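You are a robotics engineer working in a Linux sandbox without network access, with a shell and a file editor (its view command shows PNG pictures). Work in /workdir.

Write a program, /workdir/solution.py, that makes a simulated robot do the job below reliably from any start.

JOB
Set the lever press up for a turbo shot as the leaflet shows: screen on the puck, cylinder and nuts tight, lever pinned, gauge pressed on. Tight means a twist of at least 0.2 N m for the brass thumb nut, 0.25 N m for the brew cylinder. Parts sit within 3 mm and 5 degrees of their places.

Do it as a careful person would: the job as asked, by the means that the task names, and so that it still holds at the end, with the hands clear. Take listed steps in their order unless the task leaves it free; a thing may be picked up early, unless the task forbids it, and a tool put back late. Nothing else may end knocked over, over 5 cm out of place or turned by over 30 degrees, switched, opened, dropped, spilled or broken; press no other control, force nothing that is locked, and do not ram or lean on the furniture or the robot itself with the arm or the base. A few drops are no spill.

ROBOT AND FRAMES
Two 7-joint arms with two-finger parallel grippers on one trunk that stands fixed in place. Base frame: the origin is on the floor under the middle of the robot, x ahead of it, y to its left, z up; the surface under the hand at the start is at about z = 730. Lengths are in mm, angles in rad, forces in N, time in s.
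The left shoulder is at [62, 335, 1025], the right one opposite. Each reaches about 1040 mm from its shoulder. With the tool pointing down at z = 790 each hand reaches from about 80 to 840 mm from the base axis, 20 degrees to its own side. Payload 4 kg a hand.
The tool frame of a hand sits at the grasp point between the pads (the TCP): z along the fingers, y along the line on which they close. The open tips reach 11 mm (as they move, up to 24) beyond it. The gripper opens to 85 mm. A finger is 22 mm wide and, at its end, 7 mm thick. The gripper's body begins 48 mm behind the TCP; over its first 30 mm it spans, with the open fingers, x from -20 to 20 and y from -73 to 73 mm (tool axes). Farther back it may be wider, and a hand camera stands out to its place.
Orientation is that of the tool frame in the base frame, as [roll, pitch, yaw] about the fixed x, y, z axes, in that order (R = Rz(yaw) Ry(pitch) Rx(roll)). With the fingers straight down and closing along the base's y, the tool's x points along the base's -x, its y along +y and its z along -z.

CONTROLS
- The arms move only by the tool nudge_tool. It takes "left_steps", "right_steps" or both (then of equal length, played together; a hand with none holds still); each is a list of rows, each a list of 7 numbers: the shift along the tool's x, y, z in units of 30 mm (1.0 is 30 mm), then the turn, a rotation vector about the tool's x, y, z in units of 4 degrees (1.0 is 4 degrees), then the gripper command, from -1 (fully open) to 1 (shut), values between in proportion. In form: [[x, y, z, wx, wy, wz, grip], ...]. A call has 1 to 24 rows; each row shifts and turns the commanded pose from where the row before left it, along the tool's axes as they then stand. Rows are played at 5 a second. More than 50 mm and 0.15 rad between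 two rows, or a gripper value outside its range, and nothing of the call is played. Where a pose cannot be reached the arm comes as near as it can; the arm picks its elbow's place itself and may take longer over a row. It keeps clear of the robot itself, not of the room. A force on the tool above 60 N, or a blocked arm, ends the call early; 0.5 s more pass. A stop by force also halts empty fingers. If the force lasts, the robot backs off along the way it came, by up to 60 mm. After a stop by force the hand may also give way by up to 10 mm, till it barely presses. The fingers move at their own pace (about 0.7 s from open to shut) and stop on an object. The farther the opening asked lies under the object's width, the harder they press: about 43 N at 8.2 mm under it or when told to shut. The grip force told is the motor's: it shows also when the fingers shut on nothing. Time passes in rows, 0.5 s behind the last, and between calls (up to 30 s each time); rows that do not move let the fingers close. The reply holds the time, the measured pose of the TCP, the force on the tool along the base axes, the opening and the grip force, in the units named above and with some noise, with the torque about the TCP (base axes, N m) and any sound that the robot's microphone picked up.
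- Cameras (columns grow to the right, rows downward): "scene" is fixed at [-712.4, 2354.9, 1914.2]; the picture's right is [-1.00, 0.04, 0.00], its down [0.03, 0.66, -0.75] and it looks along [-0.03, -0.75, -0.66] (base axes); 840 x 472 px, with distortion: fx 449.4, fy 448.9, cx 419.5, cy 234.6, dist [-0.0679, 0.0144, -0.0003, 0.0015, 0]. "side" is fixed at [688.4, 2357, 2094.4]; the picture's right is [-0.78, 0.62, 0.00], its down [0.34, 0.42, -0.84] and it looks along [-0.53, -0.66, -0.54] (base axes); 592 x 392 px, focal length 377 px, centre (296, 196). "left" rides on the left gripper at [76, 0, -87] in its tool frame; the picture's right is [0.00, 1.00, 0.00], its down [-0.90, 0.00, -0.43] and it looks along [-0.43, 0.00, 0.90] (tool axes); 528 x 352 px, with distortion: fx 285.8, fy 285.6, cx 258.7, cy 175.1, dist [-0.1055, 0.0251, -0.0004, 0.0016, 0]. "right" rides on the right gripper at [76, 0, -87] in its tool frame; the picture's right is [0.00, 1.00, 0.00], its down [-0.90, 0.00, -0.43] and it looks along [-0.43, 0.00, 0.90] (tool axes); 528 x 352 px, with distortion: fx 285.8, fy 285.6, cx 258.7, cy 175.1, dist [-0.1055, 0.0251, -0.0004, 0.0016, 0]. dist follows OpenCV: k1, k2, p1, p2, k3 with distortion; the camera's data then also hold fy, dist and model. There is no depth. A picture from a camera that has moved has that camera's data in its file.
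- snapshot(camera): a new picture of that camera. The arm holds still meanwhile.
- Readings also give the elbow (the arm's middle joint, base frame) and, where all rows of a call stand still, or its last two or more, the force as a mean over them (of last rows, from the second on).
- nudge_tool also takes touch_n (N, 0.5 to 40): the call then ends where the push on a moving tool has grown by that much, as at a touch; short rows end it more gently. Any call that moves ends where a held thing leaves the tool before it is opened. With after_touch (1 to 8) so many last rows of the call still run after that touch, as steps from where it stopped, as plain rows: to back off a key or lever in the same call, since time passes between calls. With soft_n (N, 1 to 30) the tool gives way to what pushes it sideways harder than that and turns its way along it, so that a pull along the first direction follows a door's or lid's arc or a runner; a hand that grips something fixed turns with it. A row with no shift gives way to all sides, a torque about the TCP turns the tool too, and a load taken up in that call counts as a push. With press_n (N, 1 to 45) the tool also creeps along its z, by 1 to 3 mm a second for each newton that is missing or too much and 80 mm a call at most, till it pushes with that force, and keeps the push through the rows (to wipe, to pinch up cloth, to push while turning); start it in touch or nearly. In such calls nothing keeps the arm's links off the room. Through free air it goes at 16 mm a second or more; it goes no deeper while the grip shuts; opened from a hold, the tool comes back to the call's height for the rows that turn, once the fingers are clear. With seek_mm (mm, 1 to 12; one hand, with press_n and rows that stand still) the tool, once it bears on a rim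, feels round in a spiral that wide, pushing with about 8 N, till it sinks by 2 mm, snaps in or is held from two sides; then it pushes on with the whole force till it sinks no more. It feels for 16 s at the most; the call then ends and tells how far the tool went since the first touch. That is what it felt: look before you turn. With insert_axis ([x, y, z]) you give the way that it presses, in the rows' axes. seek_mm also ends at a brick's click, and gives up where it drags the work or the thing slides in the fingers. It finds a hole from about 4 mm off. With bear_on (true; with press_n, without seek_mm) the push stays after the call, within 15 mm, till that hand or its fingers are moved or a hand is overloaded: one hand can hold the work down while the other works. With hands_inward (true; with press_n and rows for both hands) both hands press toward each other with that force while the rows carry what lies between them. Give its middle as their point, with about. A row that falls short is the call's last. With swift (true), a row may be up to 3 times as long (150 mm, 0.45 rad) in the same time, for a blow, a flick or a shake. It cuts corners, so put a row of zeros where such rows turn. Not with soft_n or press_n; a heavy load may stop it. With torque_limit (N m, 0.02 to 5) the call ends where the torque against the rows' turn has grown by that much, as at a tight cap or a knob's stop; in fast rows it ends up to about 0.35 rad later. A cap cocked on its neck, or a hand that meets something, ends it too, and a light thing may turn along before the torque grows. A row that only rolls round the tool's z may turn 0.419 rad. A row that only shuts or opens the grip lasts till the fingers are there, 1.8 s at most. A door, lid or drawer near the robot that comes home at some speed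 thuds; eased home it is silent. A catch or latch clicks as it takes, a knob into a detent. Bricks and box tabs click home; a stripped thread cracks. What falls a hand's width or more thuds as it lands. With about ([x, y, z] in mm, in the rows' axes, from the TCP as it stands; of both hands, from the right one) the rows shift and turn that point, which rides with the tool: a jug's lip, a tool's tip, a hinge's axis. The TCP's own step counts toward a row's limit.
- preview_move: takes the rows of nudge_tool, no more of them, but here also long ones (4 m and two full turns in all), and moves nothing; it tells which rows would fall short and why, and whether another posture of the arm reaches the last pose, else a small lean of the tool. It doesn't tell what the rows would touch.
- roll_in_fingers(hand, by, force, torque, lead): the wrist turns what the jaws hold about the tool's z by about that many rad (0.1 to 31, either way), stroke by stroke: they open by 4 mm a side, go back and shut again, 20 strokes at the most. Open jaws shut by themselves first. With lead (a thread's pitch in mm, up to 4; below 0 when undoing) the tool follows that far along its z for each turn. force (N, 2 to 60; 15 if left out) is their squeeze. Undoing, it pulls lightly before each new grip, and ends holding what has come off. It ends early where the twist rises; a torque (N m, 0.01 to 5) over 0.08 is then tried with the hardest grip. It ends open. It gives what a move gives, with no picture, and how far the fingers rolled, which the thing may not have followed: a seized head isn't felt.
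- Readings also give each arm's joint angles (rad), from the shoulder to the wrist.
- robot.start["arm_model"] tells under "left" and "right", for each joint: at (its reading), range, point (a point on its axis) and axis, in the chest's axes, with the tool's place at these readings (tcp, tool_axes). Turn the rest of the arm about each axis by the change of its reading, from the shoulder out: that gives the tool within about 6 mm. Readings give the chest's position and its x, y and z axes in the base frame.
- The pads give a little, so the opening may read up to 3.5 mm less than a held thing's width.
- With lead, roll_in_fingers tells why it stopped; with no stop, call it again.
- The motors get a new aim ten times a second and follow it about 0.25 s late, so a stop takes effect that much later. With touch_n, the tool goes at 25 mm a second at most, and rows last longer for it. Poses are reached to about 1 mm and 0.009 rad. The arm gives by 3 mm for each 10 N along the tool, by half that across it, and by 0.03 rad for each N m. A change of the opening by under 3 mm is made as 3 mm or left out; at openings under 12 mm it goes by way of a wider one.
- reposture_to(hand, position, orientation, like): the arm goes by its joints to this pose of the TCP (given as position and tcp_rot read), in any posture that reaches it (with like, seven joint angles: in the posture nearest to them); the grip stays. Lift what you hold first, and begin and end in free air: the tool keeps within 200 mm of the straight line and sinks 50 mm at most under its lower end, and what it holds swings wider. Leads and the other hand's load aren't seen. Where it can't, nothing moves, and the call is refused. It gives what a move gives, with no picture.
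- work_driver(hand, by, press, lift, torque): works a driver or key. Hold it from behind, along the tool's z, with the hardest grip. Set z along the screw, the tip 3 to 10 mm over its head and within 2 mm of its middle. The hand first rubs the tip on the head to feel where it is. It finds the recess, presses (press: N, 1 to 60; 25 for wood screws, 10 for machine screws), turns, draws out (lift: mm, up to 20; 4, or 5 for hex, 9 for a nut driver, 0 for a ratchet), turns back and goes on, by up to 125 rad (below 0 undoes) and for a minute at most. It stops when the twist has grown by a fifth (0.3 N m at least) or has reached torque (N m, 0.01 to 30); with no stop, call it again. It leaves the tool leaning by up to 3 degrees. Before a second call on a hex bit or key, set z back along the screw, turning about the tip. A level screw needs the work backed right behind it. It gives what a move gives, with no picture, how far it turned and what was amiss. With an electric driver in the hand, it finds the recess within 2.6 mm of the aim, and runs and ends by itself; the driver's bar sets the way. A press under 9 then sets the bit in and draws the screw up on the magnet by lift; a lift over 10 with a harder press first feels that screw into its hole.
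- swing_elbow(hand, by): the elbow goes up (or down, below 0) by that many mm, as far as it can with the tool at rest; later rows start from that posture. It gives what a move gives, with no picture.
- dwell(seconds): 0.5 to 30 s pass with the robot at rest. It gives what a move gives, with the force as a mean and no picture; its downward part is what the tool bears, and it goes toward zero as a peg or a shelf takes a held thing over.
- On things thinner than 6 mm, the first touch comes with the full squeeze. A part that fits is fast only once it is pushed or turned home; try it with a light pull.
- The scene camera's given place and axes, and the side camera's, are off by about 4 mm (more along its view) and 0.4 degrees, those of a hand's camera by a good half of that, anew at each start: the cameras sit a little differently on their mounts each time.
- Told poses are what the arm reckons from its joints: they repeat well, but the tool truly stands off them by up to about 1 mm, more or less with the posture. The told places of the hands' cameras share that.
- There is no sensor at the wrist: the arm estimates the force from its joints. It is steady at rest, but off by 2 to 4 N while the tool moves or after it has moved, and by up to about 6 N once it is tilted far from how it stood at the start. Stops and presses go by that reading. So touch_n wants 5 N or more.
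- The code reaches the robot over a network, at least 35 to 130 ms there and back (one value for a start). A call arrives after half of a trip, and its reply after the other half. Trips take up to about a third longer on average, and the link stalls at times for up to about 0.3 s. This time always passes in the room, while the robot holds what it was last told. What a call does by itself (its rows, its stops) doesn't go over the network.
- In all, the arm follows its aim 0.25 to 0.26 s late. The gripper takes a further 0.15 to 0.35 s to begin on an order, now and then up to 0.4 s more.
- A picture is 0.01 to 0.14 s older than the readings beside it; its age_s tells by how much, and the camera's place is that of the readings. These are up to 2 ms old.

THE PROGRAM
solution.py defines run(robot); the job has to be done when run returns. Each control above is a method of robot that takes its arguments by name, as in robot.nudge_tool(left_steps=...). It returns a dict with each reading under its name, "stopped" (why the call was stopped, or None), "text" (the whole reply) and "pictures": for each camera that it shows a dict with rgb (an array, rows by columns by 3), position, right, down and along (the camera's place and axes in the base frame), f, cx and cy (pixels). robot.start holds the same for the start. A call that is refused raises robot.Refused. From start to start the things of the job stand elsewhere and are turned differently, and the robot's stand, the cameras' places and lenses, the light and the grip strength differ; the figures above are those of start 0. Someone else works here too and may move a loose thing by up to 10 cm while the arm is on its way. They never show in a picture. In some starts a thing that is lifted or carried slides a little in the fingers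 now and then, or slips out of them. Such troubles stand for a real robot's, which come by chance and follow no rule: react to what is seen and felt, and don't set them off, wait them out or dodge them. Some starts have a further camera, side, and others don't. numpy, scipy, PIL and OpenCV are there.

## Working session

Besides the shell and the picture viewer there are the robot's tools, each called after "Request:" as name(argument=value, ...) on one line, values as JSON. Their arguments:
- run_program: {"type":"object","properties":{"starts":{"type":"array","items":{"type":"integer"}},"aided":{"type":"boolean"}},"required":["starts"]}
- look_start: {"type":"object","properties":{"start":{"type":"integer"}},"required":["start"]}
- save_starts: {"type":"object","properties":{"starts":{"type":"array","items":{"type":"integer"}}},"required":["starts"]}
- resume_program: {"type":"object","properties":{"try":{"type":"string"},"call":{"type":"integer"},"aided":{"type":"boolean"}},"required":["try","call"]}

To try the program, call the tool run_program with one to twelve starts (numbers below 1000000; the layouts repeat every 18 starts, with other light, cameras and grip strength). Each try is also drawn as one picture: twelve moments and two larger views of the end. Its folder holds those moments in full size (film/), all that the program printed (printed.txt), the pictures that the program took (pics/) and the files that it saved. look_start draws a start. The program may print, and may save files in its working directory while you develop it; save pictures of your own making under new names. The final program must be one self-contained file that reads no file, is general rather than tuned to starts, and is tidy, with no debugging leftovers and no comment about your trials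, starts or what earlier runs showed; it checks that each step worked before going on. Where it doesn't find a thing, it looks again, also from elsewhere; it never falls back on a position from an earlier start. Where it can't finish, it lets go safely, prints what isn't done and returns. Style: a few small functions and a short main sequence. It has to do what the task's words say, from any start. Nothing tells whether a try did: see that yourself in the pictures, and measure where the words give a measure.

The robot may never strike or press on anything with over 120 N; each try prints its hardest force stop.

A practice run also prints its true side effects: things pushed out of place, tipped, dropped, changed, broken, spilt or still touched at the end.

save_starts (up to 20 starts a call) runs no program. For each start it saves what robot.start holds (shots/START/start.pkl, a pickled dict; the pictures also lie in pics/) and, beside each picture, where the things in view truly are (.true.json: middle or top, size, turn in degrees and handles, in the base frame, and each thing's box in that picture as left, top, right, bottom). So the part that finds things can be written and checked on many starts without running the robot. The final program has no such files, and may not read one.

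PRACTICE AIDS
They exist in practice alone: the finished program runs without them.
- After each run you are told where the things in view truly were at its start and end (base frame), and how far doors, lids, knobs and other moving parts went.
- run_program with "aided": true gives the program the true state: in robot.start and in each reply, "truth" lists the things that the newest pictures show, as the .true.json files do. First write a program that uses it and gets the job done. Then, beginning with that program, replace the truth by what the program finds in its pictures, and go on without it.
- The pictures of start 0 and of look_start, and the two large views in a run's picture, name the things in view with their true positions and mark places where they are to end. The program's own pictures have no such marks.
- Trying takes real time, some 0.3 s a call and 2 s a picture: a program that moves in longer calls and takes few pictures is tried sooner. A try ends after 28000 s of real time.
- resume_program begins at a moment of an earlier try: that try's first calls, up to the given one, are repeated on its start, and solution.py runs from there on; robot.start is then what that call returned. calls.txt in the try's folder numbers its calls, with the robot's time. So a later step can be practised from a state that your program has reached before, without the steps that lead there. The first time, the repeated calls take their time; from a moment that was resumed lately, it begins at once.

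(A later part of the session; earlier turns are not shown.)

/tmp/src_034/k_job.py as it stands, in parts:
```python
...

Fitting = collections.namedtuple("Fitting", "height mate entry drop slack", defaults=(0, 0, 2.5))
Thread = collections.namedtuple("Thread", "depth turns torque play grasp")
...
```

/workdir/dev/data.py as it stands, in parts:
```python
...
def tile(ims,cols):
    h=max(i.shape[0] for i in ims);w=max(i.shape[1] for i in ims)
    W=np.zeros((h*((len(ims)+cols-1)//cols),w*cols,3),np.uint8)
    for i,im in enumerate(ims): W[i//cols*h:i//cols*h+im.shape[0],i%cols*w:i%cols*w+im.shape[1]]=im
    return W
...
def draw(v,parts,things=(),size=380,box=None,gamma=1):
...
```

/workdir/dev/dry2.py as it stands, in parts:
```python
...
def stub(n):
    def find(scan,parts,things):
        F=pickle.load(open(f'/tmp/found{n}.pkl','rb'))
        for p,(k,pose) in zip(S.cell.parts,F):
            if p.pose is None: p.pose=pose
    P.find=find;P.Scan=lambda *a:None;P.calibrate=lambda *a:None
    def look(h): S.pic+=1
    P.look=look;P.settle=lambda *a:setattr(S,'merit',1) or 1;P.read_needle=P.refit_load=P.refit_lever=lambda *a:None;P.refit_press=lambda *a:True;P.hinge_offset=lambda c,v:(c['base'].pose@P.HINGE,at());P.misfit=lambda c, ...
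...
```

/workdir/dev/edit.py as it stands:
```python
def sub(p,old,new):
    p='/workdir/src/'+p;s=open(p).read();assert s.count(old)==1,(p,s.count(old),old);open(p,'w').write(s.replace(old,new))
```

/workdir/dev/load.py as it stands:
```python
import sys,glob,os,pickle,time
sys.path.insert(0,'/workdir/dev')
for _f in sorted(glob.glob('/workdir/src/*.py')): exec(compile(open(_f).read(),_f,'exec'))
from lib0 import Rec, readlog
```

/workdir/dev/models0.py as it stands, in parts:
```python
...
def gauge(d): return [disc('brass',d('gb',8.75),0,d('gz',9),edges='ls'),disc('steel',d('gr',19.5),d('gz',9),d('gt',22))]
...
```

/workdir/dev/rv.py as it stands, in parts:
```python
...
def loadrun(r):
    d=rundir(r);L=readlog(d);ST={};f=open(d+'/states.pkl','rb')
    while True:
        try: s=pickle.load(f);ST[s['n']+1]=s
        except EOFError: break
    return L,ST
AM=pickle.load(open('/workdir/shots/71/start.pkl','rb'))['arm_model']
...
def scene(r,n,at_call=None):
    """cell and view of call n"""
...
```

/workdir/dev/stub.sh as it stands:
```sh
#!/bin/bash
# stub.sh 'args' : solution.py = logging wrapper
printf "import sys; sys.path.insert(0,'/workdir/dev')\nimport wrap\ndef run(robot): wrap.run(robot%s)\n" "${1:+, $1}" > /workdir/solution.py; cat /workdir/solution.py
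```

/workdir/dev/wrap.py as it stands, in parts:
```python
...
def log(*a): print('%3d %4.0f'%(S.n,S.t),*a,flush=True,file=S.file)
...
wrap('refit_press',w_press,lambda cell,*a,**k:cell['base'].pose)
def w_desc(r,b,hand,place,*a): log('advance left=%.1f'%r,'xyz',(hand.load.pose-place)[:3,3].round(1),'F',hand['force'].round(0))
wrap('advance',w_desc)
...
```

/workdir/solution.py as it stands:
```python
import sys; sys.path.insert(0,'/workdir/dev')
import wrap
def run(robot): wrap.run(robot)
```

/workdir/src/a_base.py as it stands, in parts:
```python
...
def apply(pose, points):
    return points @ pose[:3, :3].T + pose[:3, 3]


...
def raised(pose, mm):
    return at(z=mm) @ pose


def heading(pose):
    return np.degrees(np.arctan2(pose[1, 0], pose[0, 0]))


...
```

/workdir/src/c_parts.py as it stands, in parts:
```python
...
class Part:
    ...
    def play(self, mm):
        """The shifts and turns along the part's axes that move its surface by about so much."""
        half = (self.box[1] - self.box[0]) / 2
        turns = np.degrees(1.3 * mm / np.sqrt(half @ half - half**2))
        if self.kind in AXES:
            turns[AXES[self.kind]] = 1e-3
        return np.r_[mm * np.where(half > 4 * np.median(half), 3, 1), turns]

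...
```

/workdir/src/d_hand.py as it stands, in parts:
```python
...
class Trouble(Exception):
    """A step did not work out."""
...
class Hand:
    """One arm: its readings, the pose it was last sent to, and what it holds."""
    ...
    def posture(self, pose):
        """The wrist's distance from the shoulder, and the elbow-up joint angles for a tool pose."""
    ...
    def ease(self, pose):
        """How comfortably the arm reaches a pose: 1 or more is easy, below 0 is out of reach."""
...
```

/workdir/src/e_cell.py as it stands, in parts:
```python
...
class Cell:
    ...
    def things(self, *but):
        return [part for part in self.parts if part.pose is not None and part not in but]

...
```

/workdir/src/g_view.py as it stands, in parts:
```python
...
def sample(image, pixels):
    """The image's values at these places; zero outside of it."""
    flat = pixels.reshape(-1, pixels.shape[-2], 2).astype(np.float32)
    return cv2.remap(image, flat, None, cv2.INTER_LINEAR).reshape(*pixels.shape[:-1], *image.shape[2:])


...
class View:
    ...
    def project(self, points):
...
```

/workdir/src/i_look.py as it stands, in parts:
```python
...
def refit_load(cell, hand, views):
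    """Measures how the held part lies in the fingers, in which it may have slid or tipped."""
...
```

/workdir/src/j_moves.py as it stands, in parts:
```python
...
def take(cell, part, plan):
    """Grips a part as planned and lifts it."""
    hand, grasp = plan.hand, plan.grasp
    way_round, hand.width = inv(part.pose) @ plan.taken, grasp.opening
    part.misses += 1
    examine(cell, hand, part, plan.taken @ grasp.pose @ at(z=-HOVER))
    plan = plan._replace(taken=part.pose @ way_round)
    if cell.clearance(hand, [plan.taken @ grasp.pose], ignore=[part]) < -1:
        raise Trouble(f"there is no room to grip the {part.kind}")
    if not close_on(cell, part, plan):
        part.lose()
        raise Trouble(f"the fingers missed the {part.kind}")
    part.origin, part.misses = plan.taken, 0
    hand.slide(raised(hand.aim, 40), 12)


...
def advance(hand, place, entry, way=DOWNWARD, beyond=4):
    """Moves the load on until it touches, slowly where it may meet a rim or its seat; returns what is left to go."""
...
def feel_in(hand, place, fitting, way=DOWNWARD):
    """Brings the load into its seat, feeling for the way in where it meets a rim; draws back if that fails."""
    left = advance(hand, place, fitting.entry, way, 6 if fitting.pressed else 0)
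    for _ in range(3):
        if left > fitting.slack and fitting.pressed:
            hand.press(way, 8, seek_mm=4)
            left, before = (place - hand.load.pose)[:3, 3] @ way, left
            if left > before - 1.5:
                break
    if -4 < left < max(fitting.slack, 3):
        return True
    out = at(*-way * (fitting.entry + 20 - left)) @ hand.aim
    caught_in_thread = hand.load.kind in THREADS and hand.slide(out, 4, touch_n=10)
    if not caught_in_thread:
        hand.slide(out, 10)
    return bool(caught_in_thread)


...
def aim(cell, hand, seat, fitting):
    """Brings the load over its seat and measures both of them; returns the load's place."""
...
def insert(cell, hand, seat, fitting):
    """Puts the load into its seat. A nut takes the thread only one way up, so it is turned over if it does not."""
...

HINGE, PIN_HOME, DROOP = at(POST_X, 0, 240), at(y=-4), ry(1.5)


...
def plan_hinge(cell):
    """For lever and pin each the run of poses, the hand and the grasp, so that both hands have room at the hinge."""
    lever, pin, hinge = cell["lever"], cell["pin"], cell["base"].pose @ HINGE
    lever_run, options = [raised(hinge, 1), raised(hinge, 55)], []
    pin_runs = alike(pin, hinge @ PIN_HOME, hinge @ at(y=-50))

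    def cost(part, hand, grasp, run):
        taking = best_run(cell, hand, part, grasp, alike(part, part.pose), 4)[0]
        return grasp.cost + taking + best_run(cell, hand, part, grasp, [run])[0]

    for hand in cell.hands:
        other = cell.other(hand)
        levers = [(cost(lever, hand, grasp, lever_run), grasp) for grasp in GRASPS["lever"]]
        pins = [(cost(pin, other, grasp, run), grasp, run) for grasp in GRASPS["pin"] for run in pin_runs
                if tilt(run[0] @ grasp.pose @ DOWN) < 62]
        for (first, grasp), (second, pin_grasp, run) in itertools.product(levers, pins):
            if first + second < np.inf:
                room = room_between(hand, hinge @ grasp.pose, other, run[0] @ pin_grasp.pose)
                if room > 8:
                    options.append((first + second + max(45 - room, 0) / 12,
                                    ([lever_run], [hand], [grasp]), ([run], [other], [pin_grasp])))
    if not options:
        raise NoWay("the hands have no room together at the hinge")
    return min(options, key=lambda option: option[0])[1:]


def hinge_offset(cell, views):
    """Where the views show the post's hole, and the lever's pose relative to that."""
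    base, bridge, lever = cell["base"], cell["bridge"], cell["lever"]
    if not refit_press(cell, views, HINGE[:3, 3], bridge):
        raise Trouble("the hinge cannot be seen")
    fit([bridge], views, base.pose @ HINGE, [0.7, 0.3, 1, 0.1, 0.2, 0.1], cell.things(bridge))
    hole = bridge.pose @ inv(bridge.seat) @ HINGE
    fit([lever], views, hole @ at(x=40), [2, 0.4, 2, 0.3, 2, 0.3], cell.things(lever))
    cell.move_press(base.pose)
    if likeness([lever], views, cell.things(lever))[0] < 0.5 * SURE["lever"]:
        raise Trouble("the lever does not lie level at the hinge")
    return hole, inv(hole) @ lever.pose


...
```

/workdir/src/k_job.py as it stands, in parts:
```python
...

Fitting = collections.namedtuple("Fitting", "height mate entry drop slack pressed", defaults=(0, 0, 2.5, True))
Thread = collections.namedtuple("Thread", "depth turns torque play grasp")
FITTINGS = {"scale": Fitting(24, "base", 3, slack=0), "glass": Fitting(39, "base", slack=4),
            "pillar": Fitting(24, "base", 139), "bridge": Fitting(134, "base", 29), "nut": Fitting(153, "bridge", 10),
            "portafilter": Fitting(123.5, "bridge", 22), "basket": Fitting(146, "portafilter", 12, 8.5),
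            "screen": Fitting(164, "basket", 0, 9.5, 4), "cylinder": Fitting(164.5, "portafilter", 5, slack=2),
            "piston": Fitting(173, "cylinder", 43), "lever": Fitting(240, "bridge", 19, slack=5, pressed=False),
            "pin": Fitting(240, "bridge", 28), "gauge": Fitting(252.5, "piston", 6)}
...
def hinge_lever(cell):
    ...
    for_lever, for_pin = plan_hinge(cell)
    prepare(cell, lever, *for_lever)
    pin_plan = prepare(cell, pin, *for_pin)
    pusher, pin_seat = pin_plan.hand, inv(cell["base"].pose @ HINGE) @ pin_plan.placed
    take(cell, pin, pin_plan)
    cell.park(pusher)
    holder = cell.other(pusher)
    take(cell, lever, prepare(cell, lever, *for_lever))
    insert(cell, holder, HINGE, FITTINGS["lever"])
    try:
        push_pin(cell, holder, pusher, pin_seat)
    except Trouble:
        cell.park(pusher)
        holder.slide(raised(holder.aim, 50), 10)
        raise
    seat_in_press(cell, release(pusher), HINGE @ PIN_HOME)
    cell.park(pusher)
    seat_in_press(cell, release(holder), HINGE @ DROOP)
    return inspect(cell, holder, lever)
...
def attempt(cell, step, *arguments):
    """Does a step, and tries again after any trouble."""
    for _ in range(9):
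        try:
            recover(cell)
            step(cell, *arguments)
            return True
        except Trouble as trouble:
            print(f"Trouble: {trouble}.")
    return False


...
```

View /workdir/v/a.png

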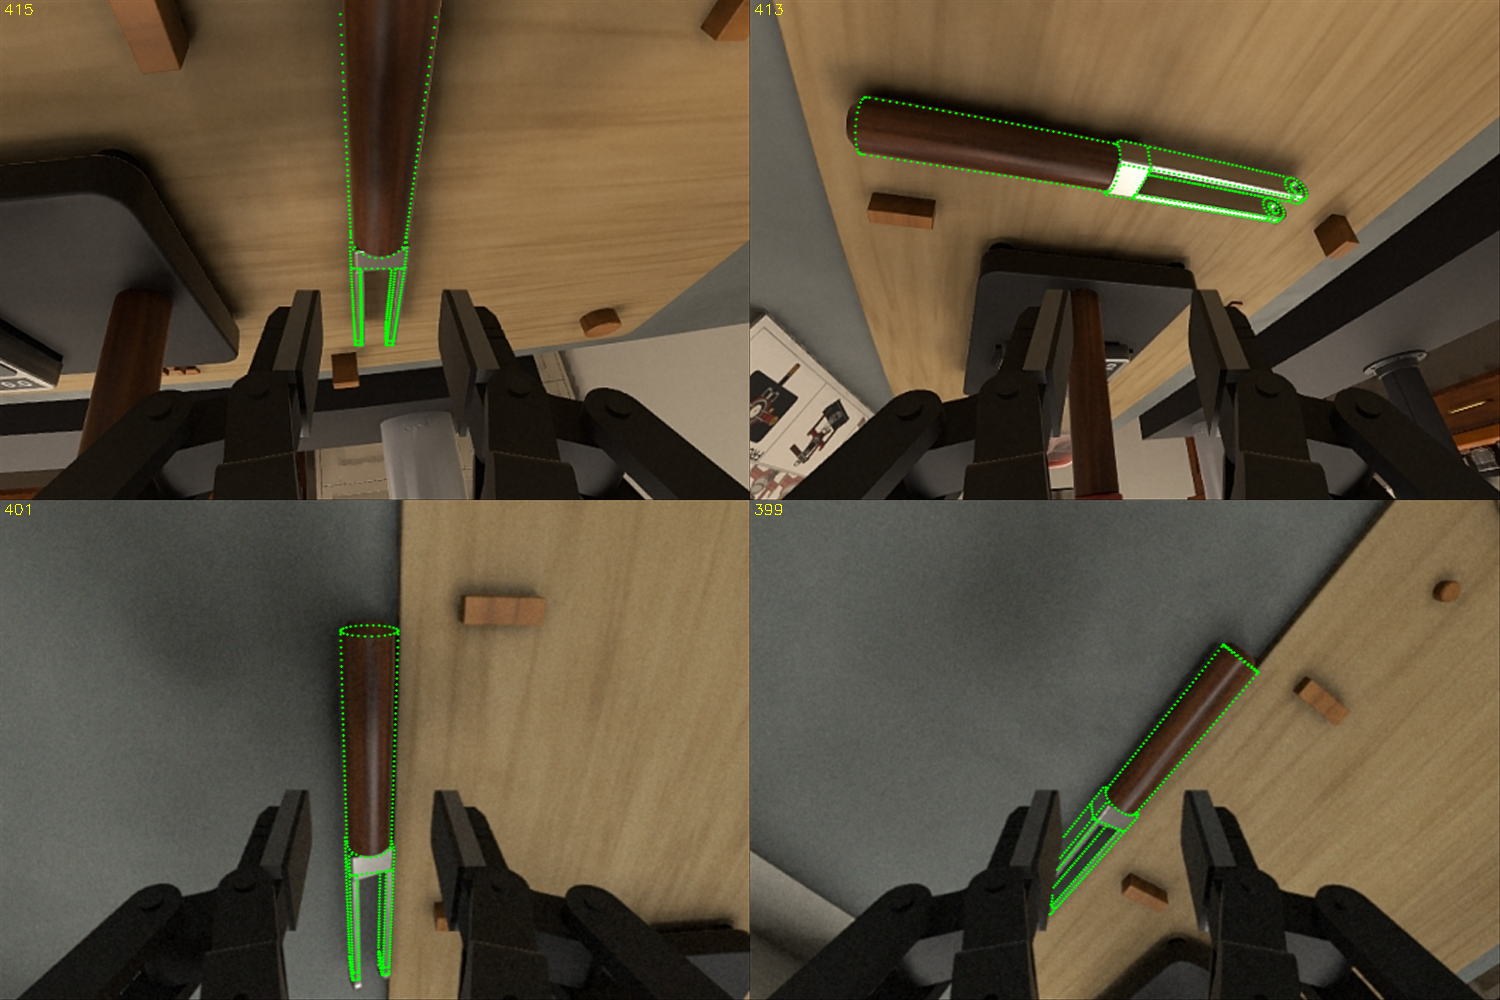

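```bash
cd /workdir; cat > /tmp/e.py <<'E'
import sys; sys.path.insert(0,'/workdir/dev')
from edit import sub
sub('j_moves.py','''    left = advance(hand, place, fitting.entry, way, 6 if fitting.pressed else 0)
    for _ in range(3):
        if left > fitting.slack and fitting.pressed:
''','''    left = advance(hand, place, fitting.entry, way, 6)
    for _ in range(3):
        if left > fitting.slack:
''')
sub('j_moves.py','''    part.origin, part.misses = plan.taken, 0
''','''    part.origin, part.misses, part.studied = plan.taken, 0, True
''')
sub('j_moves.py','''HINGE, PIN_HOME, DROOP = at(POST_X, 0, 240), at(y=-4), ry(1.5)
''','''HINGE, BESIDE_POST, PIN_HOME, DROOP = at(POST_X, 0, 240), at(20), at(y=-4), ry(1.5)
''')
sub('j_moves.py','''[raised(hinge, 1), raised(hinge, 55)], []''','''[raised(hinge, 1), raised(hinge @ BESIDE_POST, 60)], []''')
sub('j_moves.py','''def hinge_offset(cell, views):''','''def slip_on(hand, beside, entry):
    """Lowers the lever's fork over the piston's stem beside the post, and feels it onto the post."""
    beside = raised(beside, 1)
    if advance(hand, beside, entry, beyond=0) > 4:
        raise Trouble("the lever does not go over the piston's stem")
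    for aside in (0, -1.5, 1.5, -3, 3):
        if advance(hand, beside @ inv(BESIDE_POST) @ at(y=aside), 13, -beside[:3, 0], 0) < 4:
            return
    raise Trouble("the lever does not go onto the post")


def hinge_offset(cell, views):''')
sub('k_job.py','''"height mate entry drop slack pressed", defaults=(0, 0, 2.5, True))''','''"height mate entry drop slack", defaults=(0, 0, 2.5))''')
sub('k_job.py','''Fitting(240, "bridge", 19, slack=5, pressed=False)''','''Fitting(240, "bridge", 25)''')
sub('k_job.py','''    insert(cell, holder, HINGE, FITTINGS["lever"])
    try:
        push_pin''','''    beside = aim(cell, holder, HINGE @ BESIDE_POST, FITTINGS["lever"])
    try:
        slip_on(holder, beside, FITTINGS["lever"].entry)
        push_pin''')
sub('k_job.py','''    for _ in range(9):
        try:''','''    for _ in range(12):
        try:''')
E
python3 /tmp/e.py; bash dev/stub.sh 'resume=("044_start75",17)'; ls runs | tail -12
```

```text
import sys; sys.path.insert(0,'/workdir/dev')
import wrap
def run(robot): wrap.run(robot, resume=("044_start75",17))
043_start76
043_start81
043_start83
043_start88
044_start179
044_start65
044_start75
044_start79
044_start81
044_start83
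044_start86
044_start99
```

Request:
resume_program(try="044_start75", call=386, aided=true)

```text
start 75: the program crashed; ended at 903 s after 0 calls; force stops 0; side effects: none; picture: runs/045_start75/film.png
truly, at the start (base frame, mm): press base middle [462.0, -79.0, 822.0], turned -91.0 degrees; slim scale middle [303.0, 53.0, 747.0], turned -15.0 degrees; shot glass middle [328.0, 241.0, 771.0], turned 13.0 degrees; walnut pillar middle [569.0, 295.0, 795.0], turned -91.0 degrees; walnut pillar middle [569.0, 233.0, 795.0], turned -91.0 degrees; red press bridge middle [440.0, 212.0, 801.0], turned 83.0 degrees; press portafilter middle [386.0, -253.0, 762.0], turned -91.0 degrees; tamped basket middle [342.0, -348.0, 752.0], turned -91.0 degrees; small puck screen middle [341.0, -440.0, 753.0], turned -91.0 degrees; press piston middle [467.0, -451.0, 783.0], turned 105.0 degrees; press lever middle [641.0, -312.0, 742.0], turned -76.0 degrees; brass thumb nut middle [541.0, 145.0, 747.0], turned 44.0 degrees; brass thumb nut middle [572.0, 67.0, 747.0], turned 118.0 degrees; brew cylinder middle [464.0, -353.0, 768.0], turned -99.0 degrees; pressure gauge middle [528.0, -490.0, 751.0], turned -4.0 degrees; press leaflet middle [755.0, 154.0, 863.0], turned -83.0 degrees
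truly, at the end (base frame, mm): press base middle [462.0, -79.0, 822.0], turned -91.0 degrees; slim scale middle [459.0, -80.0, 771.0], turned -91.0 degrees; shot glass middle [469.0, -80.0, 810.0], turned -18.0 degrees; walnut pillar middle [468.0, -179.0, 819.0], turned -137.0 degrees; walnut pillar middle [471.0, 20.0, 819.0], turned -77.0 degrees; red press bridge middle [470.0, -80.0, 931.0], turned -91.0 degrees; press portafilter middle [416.0, -78.0, 886.0], turned -92.0 degrees; tamped basket middle [470.0, -80.0, 898.0], turned -46.0 degrees; small puck screen middle [470.0, -80.0, 905.0], turned -29.0 degrees; press piston middle [470.0, -80.0, 956.0], turned 149.0 degrees; press lever middle [641.0, -312.0, 742.0], turned -76.0 degrees; hinge pin middle [423.0, 87.0, 748.0], turned -91.0 degrees; brass thumb nut middle [469.0, -179.0, 893.0], turned -3.0 degrees; brass thumb nut middle [471.0, 21.0, 893.0], turned 117.0 degrees; brew cylinder middle [470.0, -80.0, 929.0], turned -64.0 degrees; pressure gauge middle [528.0, -490.0, 751.0], turned -4.0 degrees
Traceback (most recent call last):
  File "solution.py", line 3, in run
    def run(robot): wrap.run(robot, resume=("044_start75",17))
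                    ~~~~~~~~^^^^^^^^^^^^^^^^^^^^^^^^^^^^^^^^^^
  File "/workdir/dev/wrap.py", line 114, in run
    robot=Robot(robot);S.states=open('states.pkl','wb');S.random=np.random.default_rng(int(robot.start['pictures']['left']['rgb'].sum()));S.rows=rows
                                                                                           ~~~~~~~~~~~~~~~~~~~~~~~^^^^^^^^
KeyError: 'left'
```

```bash
cd /workdir; sed -i "s/default_rng(int(robot.start\['pictures'\]\['left'\]\['rgb'\].sum()))/default_rng(0 if resume else int(robot.start['pictures']['left']['rgb'].sum()))/" dev/wrap.py; grep -n "default_rng" dev/wrap.py | cut -c1-200
```

```text
9:S=type('S',(),{})();S.n=0;S.truth=[];S.t=0;S.pic=0;S.cell=None;S.step=0;S.drop=None;S.dropping=None;S.random=np.random.default_rng(0)
114:    robot=Robot(robot);S.states=open('states.pkl','wb');S.random=np.random.default_rng(0 if resume else int(robot.start['pictures']['left']['rgb'].sum()));S.rows=rows
```

Request:
resume_program(try="044_start75", call=386, aided=true)

```text
start 75: the program crashed; ended at 988 s after 37 calls; force stops 0; side effects: lp lever is still touched; lp pin is still touched; picture: runs/046_start75/film.png
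truly, at the start (base frame, mm): press base middle [462.0, -79.0, 822.0], turned -91.0 degrees; slim scale middle [303.0, 53.0, 747.0], turned -15.0 degrees; shot glass middle [328.0, 241.0, 771.0], turned 13.0 degrees; walnut pillar middle [569.0, 295.0, 795.0], turned -91.0 degrees; walnut pillar middle [569.0, 233.0, 795.0], turned -91.0 degrees; red press bridge middle [440.0, 212.0, 801.0], turned 83.0 degrees; press portafilter middle [386.0, -253.0, 762.0], turned -91.0 degrees; tamped basket middle [342.0, -348.0, 752.0], turned -91.0 degrees; small puck screen middle [341.0, -440.0, 753.0], turned -91.0 degrees; press piston middle [467.0, -451.0, 783.0], turned 105.0 degrees; press lever middle [641.0, -312.0, 742.0], turned -76.0 degrees; brass thumb nut middle [541.0, 145.0, 747.0], turned 44.0 degrees; brass thumb nut middle [572.0, 67.0, 747.0], turned 118.0 degrees; brew cylinder middle [464.0, -353.0, 768.0], turned -99.0 degrees; pressure gauge middle [528.0, -490.0, 751.0], turned -4.0 degrees; press leaflet middle [755.0, 154.0, 863.0], turned -83.0 degrees
truly, at the end (base frame, mm): press base middle [462.0, -79.0, 822.0], turned -91.0 degrees; slim scale middle [459.0, -80.0, 771.0], turned -91.0 degrees; shot glass middle [469.0, -80.0, 810.0], turned -18.0 degrees; walnut pillar middle [468.0, -179.0, 819.0], turned -137.0 degrees; walnut pillar middle [471.0, 20.0, 819.0], turned -77.0 degrees; red press bridge middle [470.0, -80.0, 931.0], turned -91.0 degrees; press portafilter middle [416.0, -78.0, 886.0], turned -92.0 degrees; press piston middle [470.0, -80.0, 956.0], turned 149.0 degrees; press lever middle [469.0, -144.0, 981.0], turned -92.0 degrees; hinge pin middle [440.0, 559.0, 891.0], turned -90.0 degrees; brass thumb nut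 middle [469.0, -179.0, 893.0], turned -3.0 degrees; brass thumb nut middle [471.0, 21.0, 893.0], turned 117.0 degrees; brew cylinder middle [470.0, -80.0, 929.0], turned -64.0 degrees; pressure gauge middle [528.0, -490.0, 751.0], turned -4.0 degrees; red towel middle [395.0, 500.0, 749.0], its own corners [[416.0, 523.0, 731.0], [459.0, 400.0, 732.0], [418.0, 393.0, 731.0], [295.0, 560.0, 731.0]], 32% lying open; press parts board middle [450.0, -79.0, 746.0], turned -91.0 degrees
Traceback (most recent call last):
  File "solution.py", line 3, in run
    def run(robot): wrap.run(robot, resume=("044_start75",17))
                    ~~~~~~~~^^^^^^^^^^^^^^^^^^^^^^^^^^^^^^^^^^
  File "/workdir/dev/wrap.py", line 125, in run
    if not P.attempt(cell,step,*a): break
           ~~~~~~~~~^^^^^^^^^^^^^^
  File "/workdir/dev/wrap.py", line 49, in g
    t=time.process_time();r=f(*a,**k);S.cpu=time.process_time()-t
                            ~^^^^^^^^
  File "/workdir/src/k_job.py", line 161, in attempt
    step(cell, *arguments)
    ~~~~^^^^^^^^^^^^^^^^^^
  File "/workdir/src/k_job.py", line 134, in hinge_lever
    slip_on(holder, beside, FITTINGS["lever"].entry)
    ~~~~~~~^^^^^^^^^^^^^^^^^^^^^^^^^^^^^^^^^^^^^^^^^
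  File "/workdir/src/j_moves.py", line 306, in slip_on
    if advance(hand, beside, entry, beyond=0) > 4:
       ~~~~~~~^^^^^^^^^^^^^^^^^^^^^^^^^^^^^^^
  File "/workdir/dev/wrap.py", line 50, in g
    if after: after(r,b,*a,**k)
              ~~~~~^^^^^^^^^^^^
TypeError: w_desc() got an unexpected keyword argument 'beyond'
```

```bash
cd /workdir; sed -i "s/def w_desc(r,b,hand,place,\*a)/def w_desc(r,b,hand,place,*a,**k)/" dev/wrap.py; cat runs/046_start75/log.txt | cut -c1-150
```

```text
  0    0 ===== 17 hinge_lever pics 0 cpu 1
  1  907 hinge lever right [100.  -0.  17.] 0.9 pin cost 0.3 lean 30 room 56 cpu 2.6
  1  907 improvise lever tilt 31 ('right', np.float64(2.4), 22, 'lean 4->27') cpu 6
  5  921 examine lever m=0.65 d=1.3/1.5 e=(-0.2 2.8 0.4) y+0.2 t29/150
  9  929 took w=21.5
 11  933 load m=0.59 d= [ 0.1 -0.1  0.1] [-0.1 -0.   0. ] e=(-1.5 0.7 0.2) y+0.2 t0/179
 13  938 advance left=0.5 xyz [-0.5  0.4  0.5] F [-0.  2.  0.]
 16  943 set down lever [ 477. -273.  751.] cpu 1
 16  943 plan lever right cost 2.75 lean 30 cpu 8.1
 16  943 plan pin left cost 2.59 lean 30 cpu 0.1
 20  950 examine pin m=0.43 d=3.0/0.9 e=(1.2 -0.2 -0.2) t0/0
 24  957 took w=15.5
 25  963 plan lever right cost 2.75 lean 30 cpu 0.0
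 29  968 examine lever m=0.59 d=0.6/0.3 e=(-0.8 0.9 -0.2) y+0.1 t0/180
 33  976 took w=22.5
 35  981 load m=0.42 d= [-0.4 -0.1 -0. ] [0.  0.3 0.1] e=(0.1 1.9 0.4) y+0.2 t0/180
 35  981 press True m=0.49 d= [1.5 0.5 0. ] -1.0 bridge e=(0.8 1.6 -0.4) y-0.8 t0/0 cpu 0.6
```

Request:
resume_program(try="044_start75", call=386, aided=true)

```text
start 75: the program ran to its end; ended at 1101 s after 119 calls; force stops 0; side effects: none; picture: runs/047_start75/film.png
truly, at the start (base frame, mm): press base middle [462.0, -79.0, 822.0], turned -91.0 degrees; slim scale middle [303.0, 53.0, 747.0], turned -15.0 degrees; shot glass middle [328.0, 241.0, 771.0], turned 13.0 degrees; walnut pillar middle [569.0, 295.0, 795.0], turned -91.0 degrees; walnut pillar middle [569.0, 233.0, 795.0], turned -91.0 degrees; red press bridge middle [440.0, 212.0, 801.0], turned 83.0 degrees; press portafilter middle [386.0, -253.0, 762.0], turned -91.0 degrees; tamped basket middle [342.0, -348.0, 752.0], turned -91.0 degrees; small puck screen middle [341.0, -440.0, 753.0], turned -91.0 degrees; press piston middle [467.0, -451.0, 783.0], turned 105.0 degrees; press lever middle [641.0, -312.0, 742.0], turned -76.0 degrees; brass thumb nut middle [541.0, 145.0, 747.0], turned 44.0 degrees; brass thumb nut middle [572.0, 67.0, 747.0], turned 118.0 degrees; brew cylinder middle [464.0, -353.0, 768.0], turned -99.0 degrees; pressure gauge middle [528.0, -490.0, 751.0], turned -4.0 degrees; press leaflet middle [755.0, 154.0, 863.0], turned -83.0 degrees
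truly, at the end (base frame, mm): press base middle [462.0, -79.0, 822.0], turned -91.0 degrees; slim scale middle [459.0, -80.0, 771.0], turned -91.0 degrees; shot glass middle [469.0, -80.0, 810.0], turned -18.0 degrees; walnut pillar middle [468.0, -179.0, 819.0], turned -137.0 degrees; walnut pillar middle [471.0, 20.0, 819.0], turned -77.0 degrees; red press bridge middle [470.0, -80.0, 931.0], turned -91.0 degrees; press portafilter middle [416.0, -78.0, 886.0], turned -92.0 degrees; press piston middle [471.0, -80.0, 956.0], turned 149.0 degrees; press lever middle [469.0, -125.0, 979.0], turned -92.0 degrees; hinge pin middle [466.0, -26.0, 981.0], turned -92.0 degrees; brass thumb nut middle [469.0, -179.0, 893.0], turned -3.0 degrees; brass thumb nut middle [472.0, 21.0, 893.0], turned 117.0 degrees; brew cylinder middle [470.0, -80.0, 929.0], turned -64.0 degrees; pressure gauge middle [470.0, -80.0, 1003.0], turned 105.0 degrees; red towel middle [395.0, 500.0, 749.0], its own corners [[416.0, 523.0, 731.0], [459.0, 400.0, 732.0], [418.0, 393.0, 731.0], [295.0, 560.0, 731.0]], 32% lying open; press parts board middle [450.0, -79.0, 746.0], turned -91.0 degrees
```

```bash
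cd /workdir; tail -n +14 runs/047_start75/log.txt | cut -c1-150
```

```text
 29  966 examine lever m=0.59 d=1.2/5.3 e=(-0.7 1.2 0.3) y+0.4 t1/180
 33  974 took w=22.5
 35  979 load m=0.40 d= [-0.  -0.1  0. ] [0.2 0.4 0.4] e=(-0.1 1.8 1.2) y-0.3 t0/180
 35  979 press True m=0.53 d= [1.5 1.1 0. ] -1.0 bridge e=(0.8 2.1 -0.4) y-0.8 t0/0 cpu 0.6
 37  986 advance left=0.9 xyz [-0.   0.4  0.9] F [-0.  3. -1.]
 39  989 advance left=0.7 xyz [-0.5 -0.7 -0.2] F [-2.  0. -2.]
 42  998 view True el 50
 43  998 press True m=0.43 d= [-1.4 -1.9  0. ] 1.0 bridge e=(-0.6 0.2 -0.4) y+0.2 t0/0 cpu 0.7
 43  998 hinge off [-0.3  1.7 -0.8] [ 0.   0.  -0.9] m=0.46 e=(-0.1 0.7 -1.0) y+0.3 t0/180
 45 1000 press True m=0.44 d= [ 0.1 -0.1  0. ] 0.0 bridge e=(-0.5 0.1 -0.4) y+0.2 t0/0 cpu 0.7
 45 1000 hinge off [-0.2  1.8 -0.3] [ 0.2 -0.1 -1. ] m=0.47 e=(-0.2 0.4 -1.3) y+0.1 t0/180
 47 1006 load m=0.39 d= [-0. -0. -0.] [-0.  0.  0.] e=(1.9 -0.6 -0.1) t30/30
 49 1010 advance left=23.3 xyz [-23.3   0.5   0.5] F [ 0. -1. -0.]
 50 1015    STOP in row 3 (left hand): it sank and bears again, or is held from two sides; the commanded pose is now th
 50 1015 push 8 {'seek_mm': 4} moved [26.4  0.1  0.8]
 56 1024 press True m=0.46 d= [1.  0.5 0. ] -0.6 base e=(-0.0 -0.2 -0.5) y-0.4 t0/0 cpu 0.6
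 56 1024 misfit lever 2.2mm 1.5deg m=0.52 [-0.  -0.2  2.1] seat e=(0.4 1.6 -1.6) y+0.6 t2/178
 56 1024 ===== 18 install gauge pics 12 cpu 17
 57 1028 plan gauge right cost 0.36 lean 0 cpu 0.1
 61 1035 examine gauge m=0.72 d=0.9/1.0 e=(1.0 0.8 0.5) y+1.0 t0/0
 65 1043 took w=40.0
 67 1048 load m=0.54 d= [ 0. -0. -0.] [  -0.4    0.1 -159. ] e=(0.0 0.7 0.9) y-16.4 t0/1
 67 1048 press True m=0.54 d= [-0.9  1.   0. ] 0.5 piston e=(-1.4 1.6 0.0) t0/0 cpu 0.7
 69 1057 advance left=-0.5 xyz [ 0.6 -0.7 -0.5] F [0. 4. 2.]
 72 1061    SHORT ['right hand out of reach, approached as far as the arm can: row 1 (row 1: joint 6, 7 at its end (1 is at the shoulder); short by 9.
 73 1062    SHORT ['right hand out of reach, approached as far as the arm can: row 1 (row 1: joint 6, 7 at its end (1 is at the shoulder); short by 18
Trouble: the right hand did not arrive (None).
 74 1063    SHORT ['right hand out of reach, approached as far as the arm can: row 1 (row 1: joint 6, 7 at its end (1 is at the shoulder); short by 17
 75 1064    SHORT ['right hand out of reach, approached as far as the arm can: row 1 (row 1: joint 6, 7 at its end (1 is at the shoulder); short by 17
Trouble: the right hand did not arrive (None).
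 76 1064    SHORT ['right hand out of reach, approached as far as the arm can: row 1 (row 1: joint 6, 7 at its end (1 is at the shoulder); short by 17
 77 1065    SHORT ['right hand out of reach, approached as far as the arm can: row 1 (row 1: joint 6, 7 at its end (1 is at the shoulder); short by 17
Trouble: the right hand did not arrive (None).
 78 1066    SHORT ['right hand out of reach, approached as far as the arm can: row 1 (row 1: joint 6, 7 at its end (1 is at the shoulder); short by 17
 79 1067    SHORT ['right hand out of reach, approached as far as the arm can: row 1 (row 1: joint 6, 7 at its end (1 is at the shoulder); short by 16
Trouble: the right hand did not arrive (None).
 80 1068    SHORT ['right hand out of reach, approached as far as the arm can: row 1 (row 1: joint 6, 7 at its end (1 is at the shoulder); short by 17
 81 1069    SHORT ['right hand out of reach, approached as far as the arm can: row 1 (row 1: joint 6, 7 at its end (1 is at the shoulder); short by 17
Trouble: the right hand did not arrive (None).
 82 1070    SHORT ['right hand out of reach, approached as far as the arm can: row 1 (row 1: joint 6, 7 at its end (1 is at the shoulder); short by 17
 83 1070    SHORT ['right hand out of reach, approached as far as the arm can: row 1 (row 1: joint 6, 7 at its end (1 is at the shoulder); short by 16
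Trouble: the right hand did not arrive (None).
 84 1071    SHORT ['right hand out of reach, approached as far as the arm can: row 1 (row 1: joint 6, 7 at its end (1 is at the shoulder); short by 16
 85 1072    SHORT ['right hand out of reach, approached as far as the arm can: row 1 (row 1: joint 6, 7 at its end (1 is at the shoulder); short by 16
Trouble: the right hand did not arrive (None).
 86 1073    SHORT ['right hand out of reach, approached as far as the arm can: row 1 (row 1: joint 6, 7 at its end (1 is at the shoulder); short by 18
 87 1074    SHORT ['right hand out of reach, approached as far as the arm can: row 1 (row 1: joint 6, 7 at its end (1 is at the shoulder); short by 18
Trouble: the right hand did not arrive (None).
 88 1075    SHORT ['right hand out of reach, approached as far as the arm can: row 1 (row 1: joint 6, 7 at its end (1 is at the shoulder); short by 18
 89 1076    SHORT ['right hand out of reach, approached as far as the arm can: row 1 (row 1: joint 6, 7 at its end (1 is at the shoulder); short by 18
Trouble: the right hand did not arrive (None).
 90 1076    SHORT ['right hand out of reach, approached as far as the arm can: row 1 (row 1: joint 6, 7 at its end (1 is at the shoulder); short by 18
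 91 1077    SHORT ['right hand out of reach, approached as far as the arm can: row 1 (row 1: joint 6, 7 at its end (1 is at the shoulder); short by 18
Trouble: the right hand did not arrive (None).
 92 1078    SHORT ['right hand out of reach, approached as far as the arm can: row 1 (row 1: joint 6, 7 at its end (1 is at the shoulder); short by 17
 93 1079    SHORT ['right hand out of reach, approached as far as the arm can: row 1 (row 1: joint 6, 7 at its end (1 is at the shoulder); short by 17
Trouble: the right hand did not arrive (None).
 94 1080    SHORT ['right hand out of reach, approached as far as the arm can: row 1 (row 1: joint 6, 7 at its end (1 is at the shoulder); short by 17
 95 1081    SHORT ['right hand out of reach, approached as far as the arm can: row 1 (row 1: joint 6, 7 at its end (1 is at the shoulder); short by 18
Trouble: the right hand did not arrive (None).
 95 1081 ===== 19 recover pics 15 cpu 21
 96 1081    SHORT ['right hand out of reach, approached as far as the arm can: row 1 (row 1: joint 6, 7 at its end (1 is at the shoulder); short by 18
 97 1082    SHORT ['right hand out of reach, approached as far as the arm can: row 1 (row 1: joint 6, 7 at its end (1 is at the shoulder); short by 17
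Trouble: the right hand did not arrive (None).
 98 1083    SHORT ['right hand out of reach, approached as far as the arm can: row 1 (row 1: joint 6, 7 at its end (1 is at the shoulder); short by 17
 99 1084    SHORT ['right hand out of reach, approached as far as the arm can: row 1 (row 1: joint 6, 7 at its end (1 is at the shoulder); short by 17
Trouble: the right hand did not arrive (None).
100 1085    SHORT ['right hand out of reach, approached as far as the arm can: row 1 (row 1: joint 6, 7 at its end (1 is at the shoulder); short by 17
101 1086    SHORT ['right hand out of reach, approached as far as the arm can: row 1 (row 1: joint 6, 7 at its end (1 is at the shoulder); short by 17
Trouble: the right hand did not arrive (None).
102 1087    SHORT ['right hand out of reach, approached as far as the arm can: row 1 (row 1: joint 6, 7 at its end (1 is at the shoulder); short by 17
103 1088    SHORT ['right hand out of reach, approached as far as the arm can: row 1 (row 1: joint 6, 7 at its end (1 is at the shoulder); short by 16
Trouble: the right hand did not arrive (None).
104 1088    SHORT ['right hand out of reach, approached as far as the arm can: row 1 (row 1: joint 6, 7 at its end (1 is at the shoulder); short by 16
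105 1089    SHORT ['right hand out of reach, approached as far as the arm can: row 1 (row 1: joint 6, 7 at its end (1 is at the shoulder); short by 16
Trouble: the right hand did not arrive (None).
106 1090    SHORT ['right hand out of reach, approached as far as the arm can: row 1 (row 1: joint 6, 7 at its end (1 is at the shoulder); short by 17
107 1091    SHORT ['right hand out of reach, approached as far as the arm can: row 1 (row 1: joint 6, 7 at its end (1 is at the shoulder); short by 17
Trouble: the right hand did not arrive (None).
108 1092    SHORT ['right hand out of reach, approached as far as the arm can: row 1 (row 1: joint 6, 7 at its end (1 is at the shoulder); short by 17
109 1092    SHORT ['right hand out of reach, approached as far as the arm can: row 1 (row 1: joint 6, 7 at its end (1 is at the shoulder); short by 16
Trouble: the right hand did not arrive (None).
110 1093    SHORT ['right hand out of reach, approached as far as the arm can: row 1 (row 1: joint 6, 7 at its end (1 is at the shoulder); short by 16
111 1094    SHORT ['right hand out of reach, approached as far as the arm can: row 1 (row 1: joint 6, 7 at its end (1 is at the shoulder); short by 16
Trouble: the right hand did not arrive (None).
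112 1095    SHORT ['right hand out of reach, approached as far as the arm can: row 1 (row 1: joint 6, 7 at its end (1 is at the shoulder); short by 16
113 1096    SHORT ['right hand out of reach, approached as far as the arm can: row 1 (row 1: joint 6, 7 at its end (1 is at the shoulder); short by 16
Trouble: the right hand did not arrive (None).
114 1097    SHORT ['right hand out of reach, approached as far as the arm can: row 1 (row 1: joint 6, 7 at its end (1 is at the shoulder); short by 16
115 1098    SHORT ['right hand out of reach, approached as far as the arm can: row 1 (row 1: joint 6, 7 at its end (1 is at the shoulder); short by 15
Trouble: the right hand did not arrive (None).
116 1098    SHORT ['right hand out of reach, approached as far as the arm can: row 1 (row 1: joint 6, 7 at its end (1 is at the shoulder); short by 16
117 1099    SHORT ['right hand out of reach, approached as far as the arm can: row 1 (row 1: joint 6, 7 at its end (1 is at the shoulder); short by 16
Trouble: the right hand did not arrive (None).
118 1100    SHORT ['right hand out of reach, approached as far as the arm can: row 1 (row 1: joint 6, 7 at its end (1 is at the shoulder); short by 16
119 1101    SHORT ['right hand out of reach, approached as far as the arm can: row 1 (row 1: joint 6, 7 at its end (1 is at the shoulder); short by 16
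Trouble: the right hand did not arrive (None).
```

```bash
cd /workdir
cat > /tmp/g.py <<'E'
import sys; sys.path.insert(0,'/workdir/dev')
from rv import *
r='047_start75';L,ST=loadrun(r)
np.set_printoptions(suppress=True,precision=2,linewidth=200)
for n in range(64,77):
    name,k,x=L[n]
    if 'right_position' in x:
        class R: start=dict(x,arm_model=AM)
        h=Hand(R,'right');print(n,name,len(k.get('right_steps',[])),h['position'],h['joint angles'],h.posture(h.pose)[1],'%.2f'%h.ease(h.pose),[l for l in x['text'].split('\n') if 'short' in l][:1])
ims=[]
for n in (61,67):
    c,v=scene(r,n);p=c['gauge']
    uv=v.project(apply(p.pose,np.array([0,0,22.])));k=55
    ims.append(draw(v,[],[],size=420,box=(uv[0]-k,uv[1]-k,uv[0]+k,uv[1]+k)))
cv2.imwrite('/workdir/v/a.png',tile(ims,2))
print(AM['right']['range'])
E
ulimit -v 3000000; timeout 200 python3 /tmp/g.py
```

```text
64 nudge_tool 1 [ 528.9 -488.8  770.5] [-0.33  0.78  0.01  1.68 -0.02  0.68  1.34] [-0.33  0.78  0.    1.68 -0.01  0.68  1.33] 3.24 []
65 nudge_tool 4 [ 528.6 -489.2  810.3] [-0.33  0.71  0.01  1.66 -0.01  0.77  1.34] [-0.33  0.71  0.    1.66 -0.01  0.77  1.33] 3.24 []
66 nudge_tool 22 [ 471.4  -79.6 1064.9] [ 0.63  0.41  0.14  1.27 -0.07  1.46 -1.04] [ 0.54  0.42  0.    1.27 -0.01  1.46 -1.09] 2.59 []
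68 nudge_tool 20 [ 469.3  -78.7 1035.3] [ 1.28  0.94  1.77  1.39 -0.96  1.83 -3.06] [0.55 0.42 0.   1.36 0.   1.36 2.41] 1.08 []
69 nudge_tool 11 [ 469.8  -79.  1022. ] [ 1.28  0.96  1.76  1.42 -0.97  1.8  -3.05] [0.55 0.43 0.   1.39 0.01 1.32 2.41] 1.08 []
70 nudge_tool 1 [ 469.8  -79.  1022. ] [ 1.28  0.96  1.76  1.42 -0.97  1.8  -3.05] [0.55 0.43 0.   1.39 0.01 1.32 2.41] 1.08 []
71 nudge_tool 4 [ 469.2  -78.5 1071.9] [ 1.24  0.95  1.86  1.29 -1.    1.96 -3.06] [0.56 0.41 0.   1.26 0.01 1.47 2.41] 1.08 []
72 nudge_tool 2 [ 469.   -79.8 1079.7] [ 1.21  1.    1.96  1.27 -1.07  2.05 -3.06] [0.55 0.4  0.   1.24 0.   1.49 2.37] 1.15 ['right hand out of reach, approached as far as the arm can: row 1 (row 1: joint 6, 7 at its end (1 is at the shoulder); short by 9.0 mm and 0.052 rad)']
73 nudge_tool 22 [ 467.9  -84.9 1078.8] [ 1.21  1.    1.97  1.29 -1.07  2.05 -3.06] [0.54 0.39 0.   1.26 0.   1.48 2.37] 1.17 ['right hand out of reach, approached as far as the arm can: row 1 (row 1: joint 6, 7 at its end (1 is at the shoulder); short by 18.0 mm and 0.122 rad)']
74 nudge_tool 22 [ 466.9  -90.2 1078. ] [ 1.22  1.    1.98  1.31 -1.06  2.04 -3.06] [0.53 0.38 0.   1.28 0.   1.47 2.35] 1.20 ['right hand out of reach, approached as far as the arm can: row 1 (row 1: joint 6, 7 at its end (1 is at the shoulder); short by 17.0 mm and 0.122 rad)']
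75 nudge_tool 22 [ 466.1  -95.1 1077.9] [ 1.21  1.01  2.    1.32 -1.07  2.05 -3.06] [0.53 0.37 0.   1.3  0.   1.46 2.33] 1.23 ['right hand out of reach, approached as far as the arm can: row 1 (row 1: joint 6, 7 at its end (1 is at the shoulder); short by 17.0 mm and 0.122 rad)']
76 nudge_tool 22 [ 465.3 -100.9 1076.9] [ 1.21  1.01  2.    1.34 -1.06  2.05 -3.06] [0.52 0.36 0.   1.31 0.   1.45 2.32] 1.26 ['right hand out of reach, approached as far as the arm can: row 1 (row 1: joint 6, 7 at its end (1 is at the shoulder); short by 17.0 mm and 0.122 rad)']
[[-3.05433, 3.05433], [-2.19911, 2.19911], [-3.05433, 3.05433], [0.03491, 2.53073], [-3.05433, 3.05433], [-2.04204, 2.04204], [-3.05433, 3.05433]]
```

View /workdir/v/a.png

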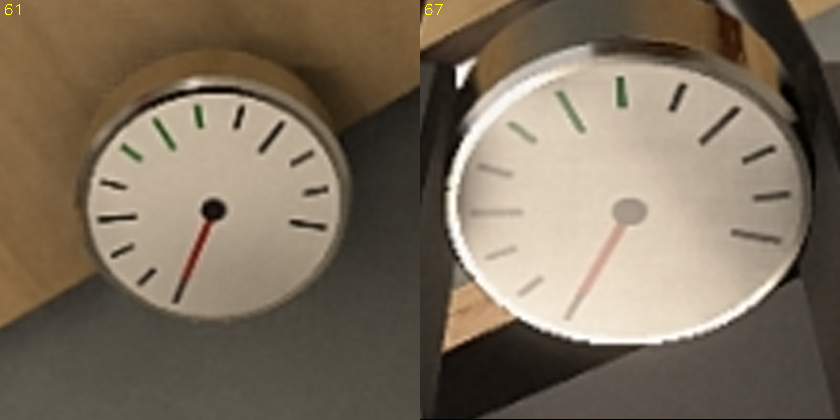

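```bash
cd /workdir; cat > /tmp/g.py <<'E'
import sys,re; sys.path.insert(0,'/workdir/dev')
from rv import *
import load
def rn(gauge,views,w,lo,hi):
    abreast = np.array([[(out, aside, 22) for out in np.arange(lo,hi, 0.5)] for aside in np.arange(-2, 2.1, 0.2)])
    lines = np.array([apply(gauge.pose @ rz(angle), abreast) for angle in range(360)])
    m = sum(sample(view.picture["rgb"] @ np.float32(w), view.project(lines)).sum(axis=2).max(axis=1) for view in views)
    return gauge.pose @ rz(np.argmax(m) - NEEDLE)
E=[]
for d in sorted(glob.glob('/workdir/runs/04[2347]_start*/log.txt')):
    r=d.split('/')[3];t=open(d).read()
    if '===== 18' not in t: continue
    t=t[t.index('===== 18'):];k=0
    for l in t.split('\n'):
        if (' load ' in l or 'examine gauge' in l or 'misfit gauge' in l) and k<8:
            k+=1;n=int(l.split()[0]);c,v=scene(r,n);p=c['gauge']
            if 'load' in l:
                if v.hand.load is not p: continue
                refit_load(c,v.hand,[v])
            else: fit([p],[v],p.frame,p.play(1.5),c.things(p))
            x=[x for x in (v.truth or []) if 'gauge' in x['name']]
            if x: E.append([(heading(rn(p,[v],*a))-x[0]['yaw']+90)%180-90 for a in [([1,-1,0],2,13),([1,-1,0],3,11),([1,-1.15,0],0,15),([1,-1.3,0],0,15),([1,-.5,-.5],2,13)]])
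E=np.array(E);np.set_printoptions(precision=1,suppress=True);print(len(E),E.mean(0),E.std(0),np.abs(E).max(0));print(E[np.abs(E).max(1)>2.5])
E
ulimit -v 3000000; timeout 500 python3 /tmp/g.py
```

```text
48 [0.5 0.4 0.2 0.2 0.6] [1.2 1.4 0.9 0.8 1.3] [4.5 6.  3.5 2.5 4.5]
[[ 0.7  3.7 -0.3 -0.3  0.7]
 [ 1.1  1.1  1.1  1.1  3.1]
 [ 4.5  2.5  3.5  2.5  4.5]
 [ 1.   6.   1.   1.   4. ]
 [ 4.2  4.2 -0.8 -0.8  4.2]]
```

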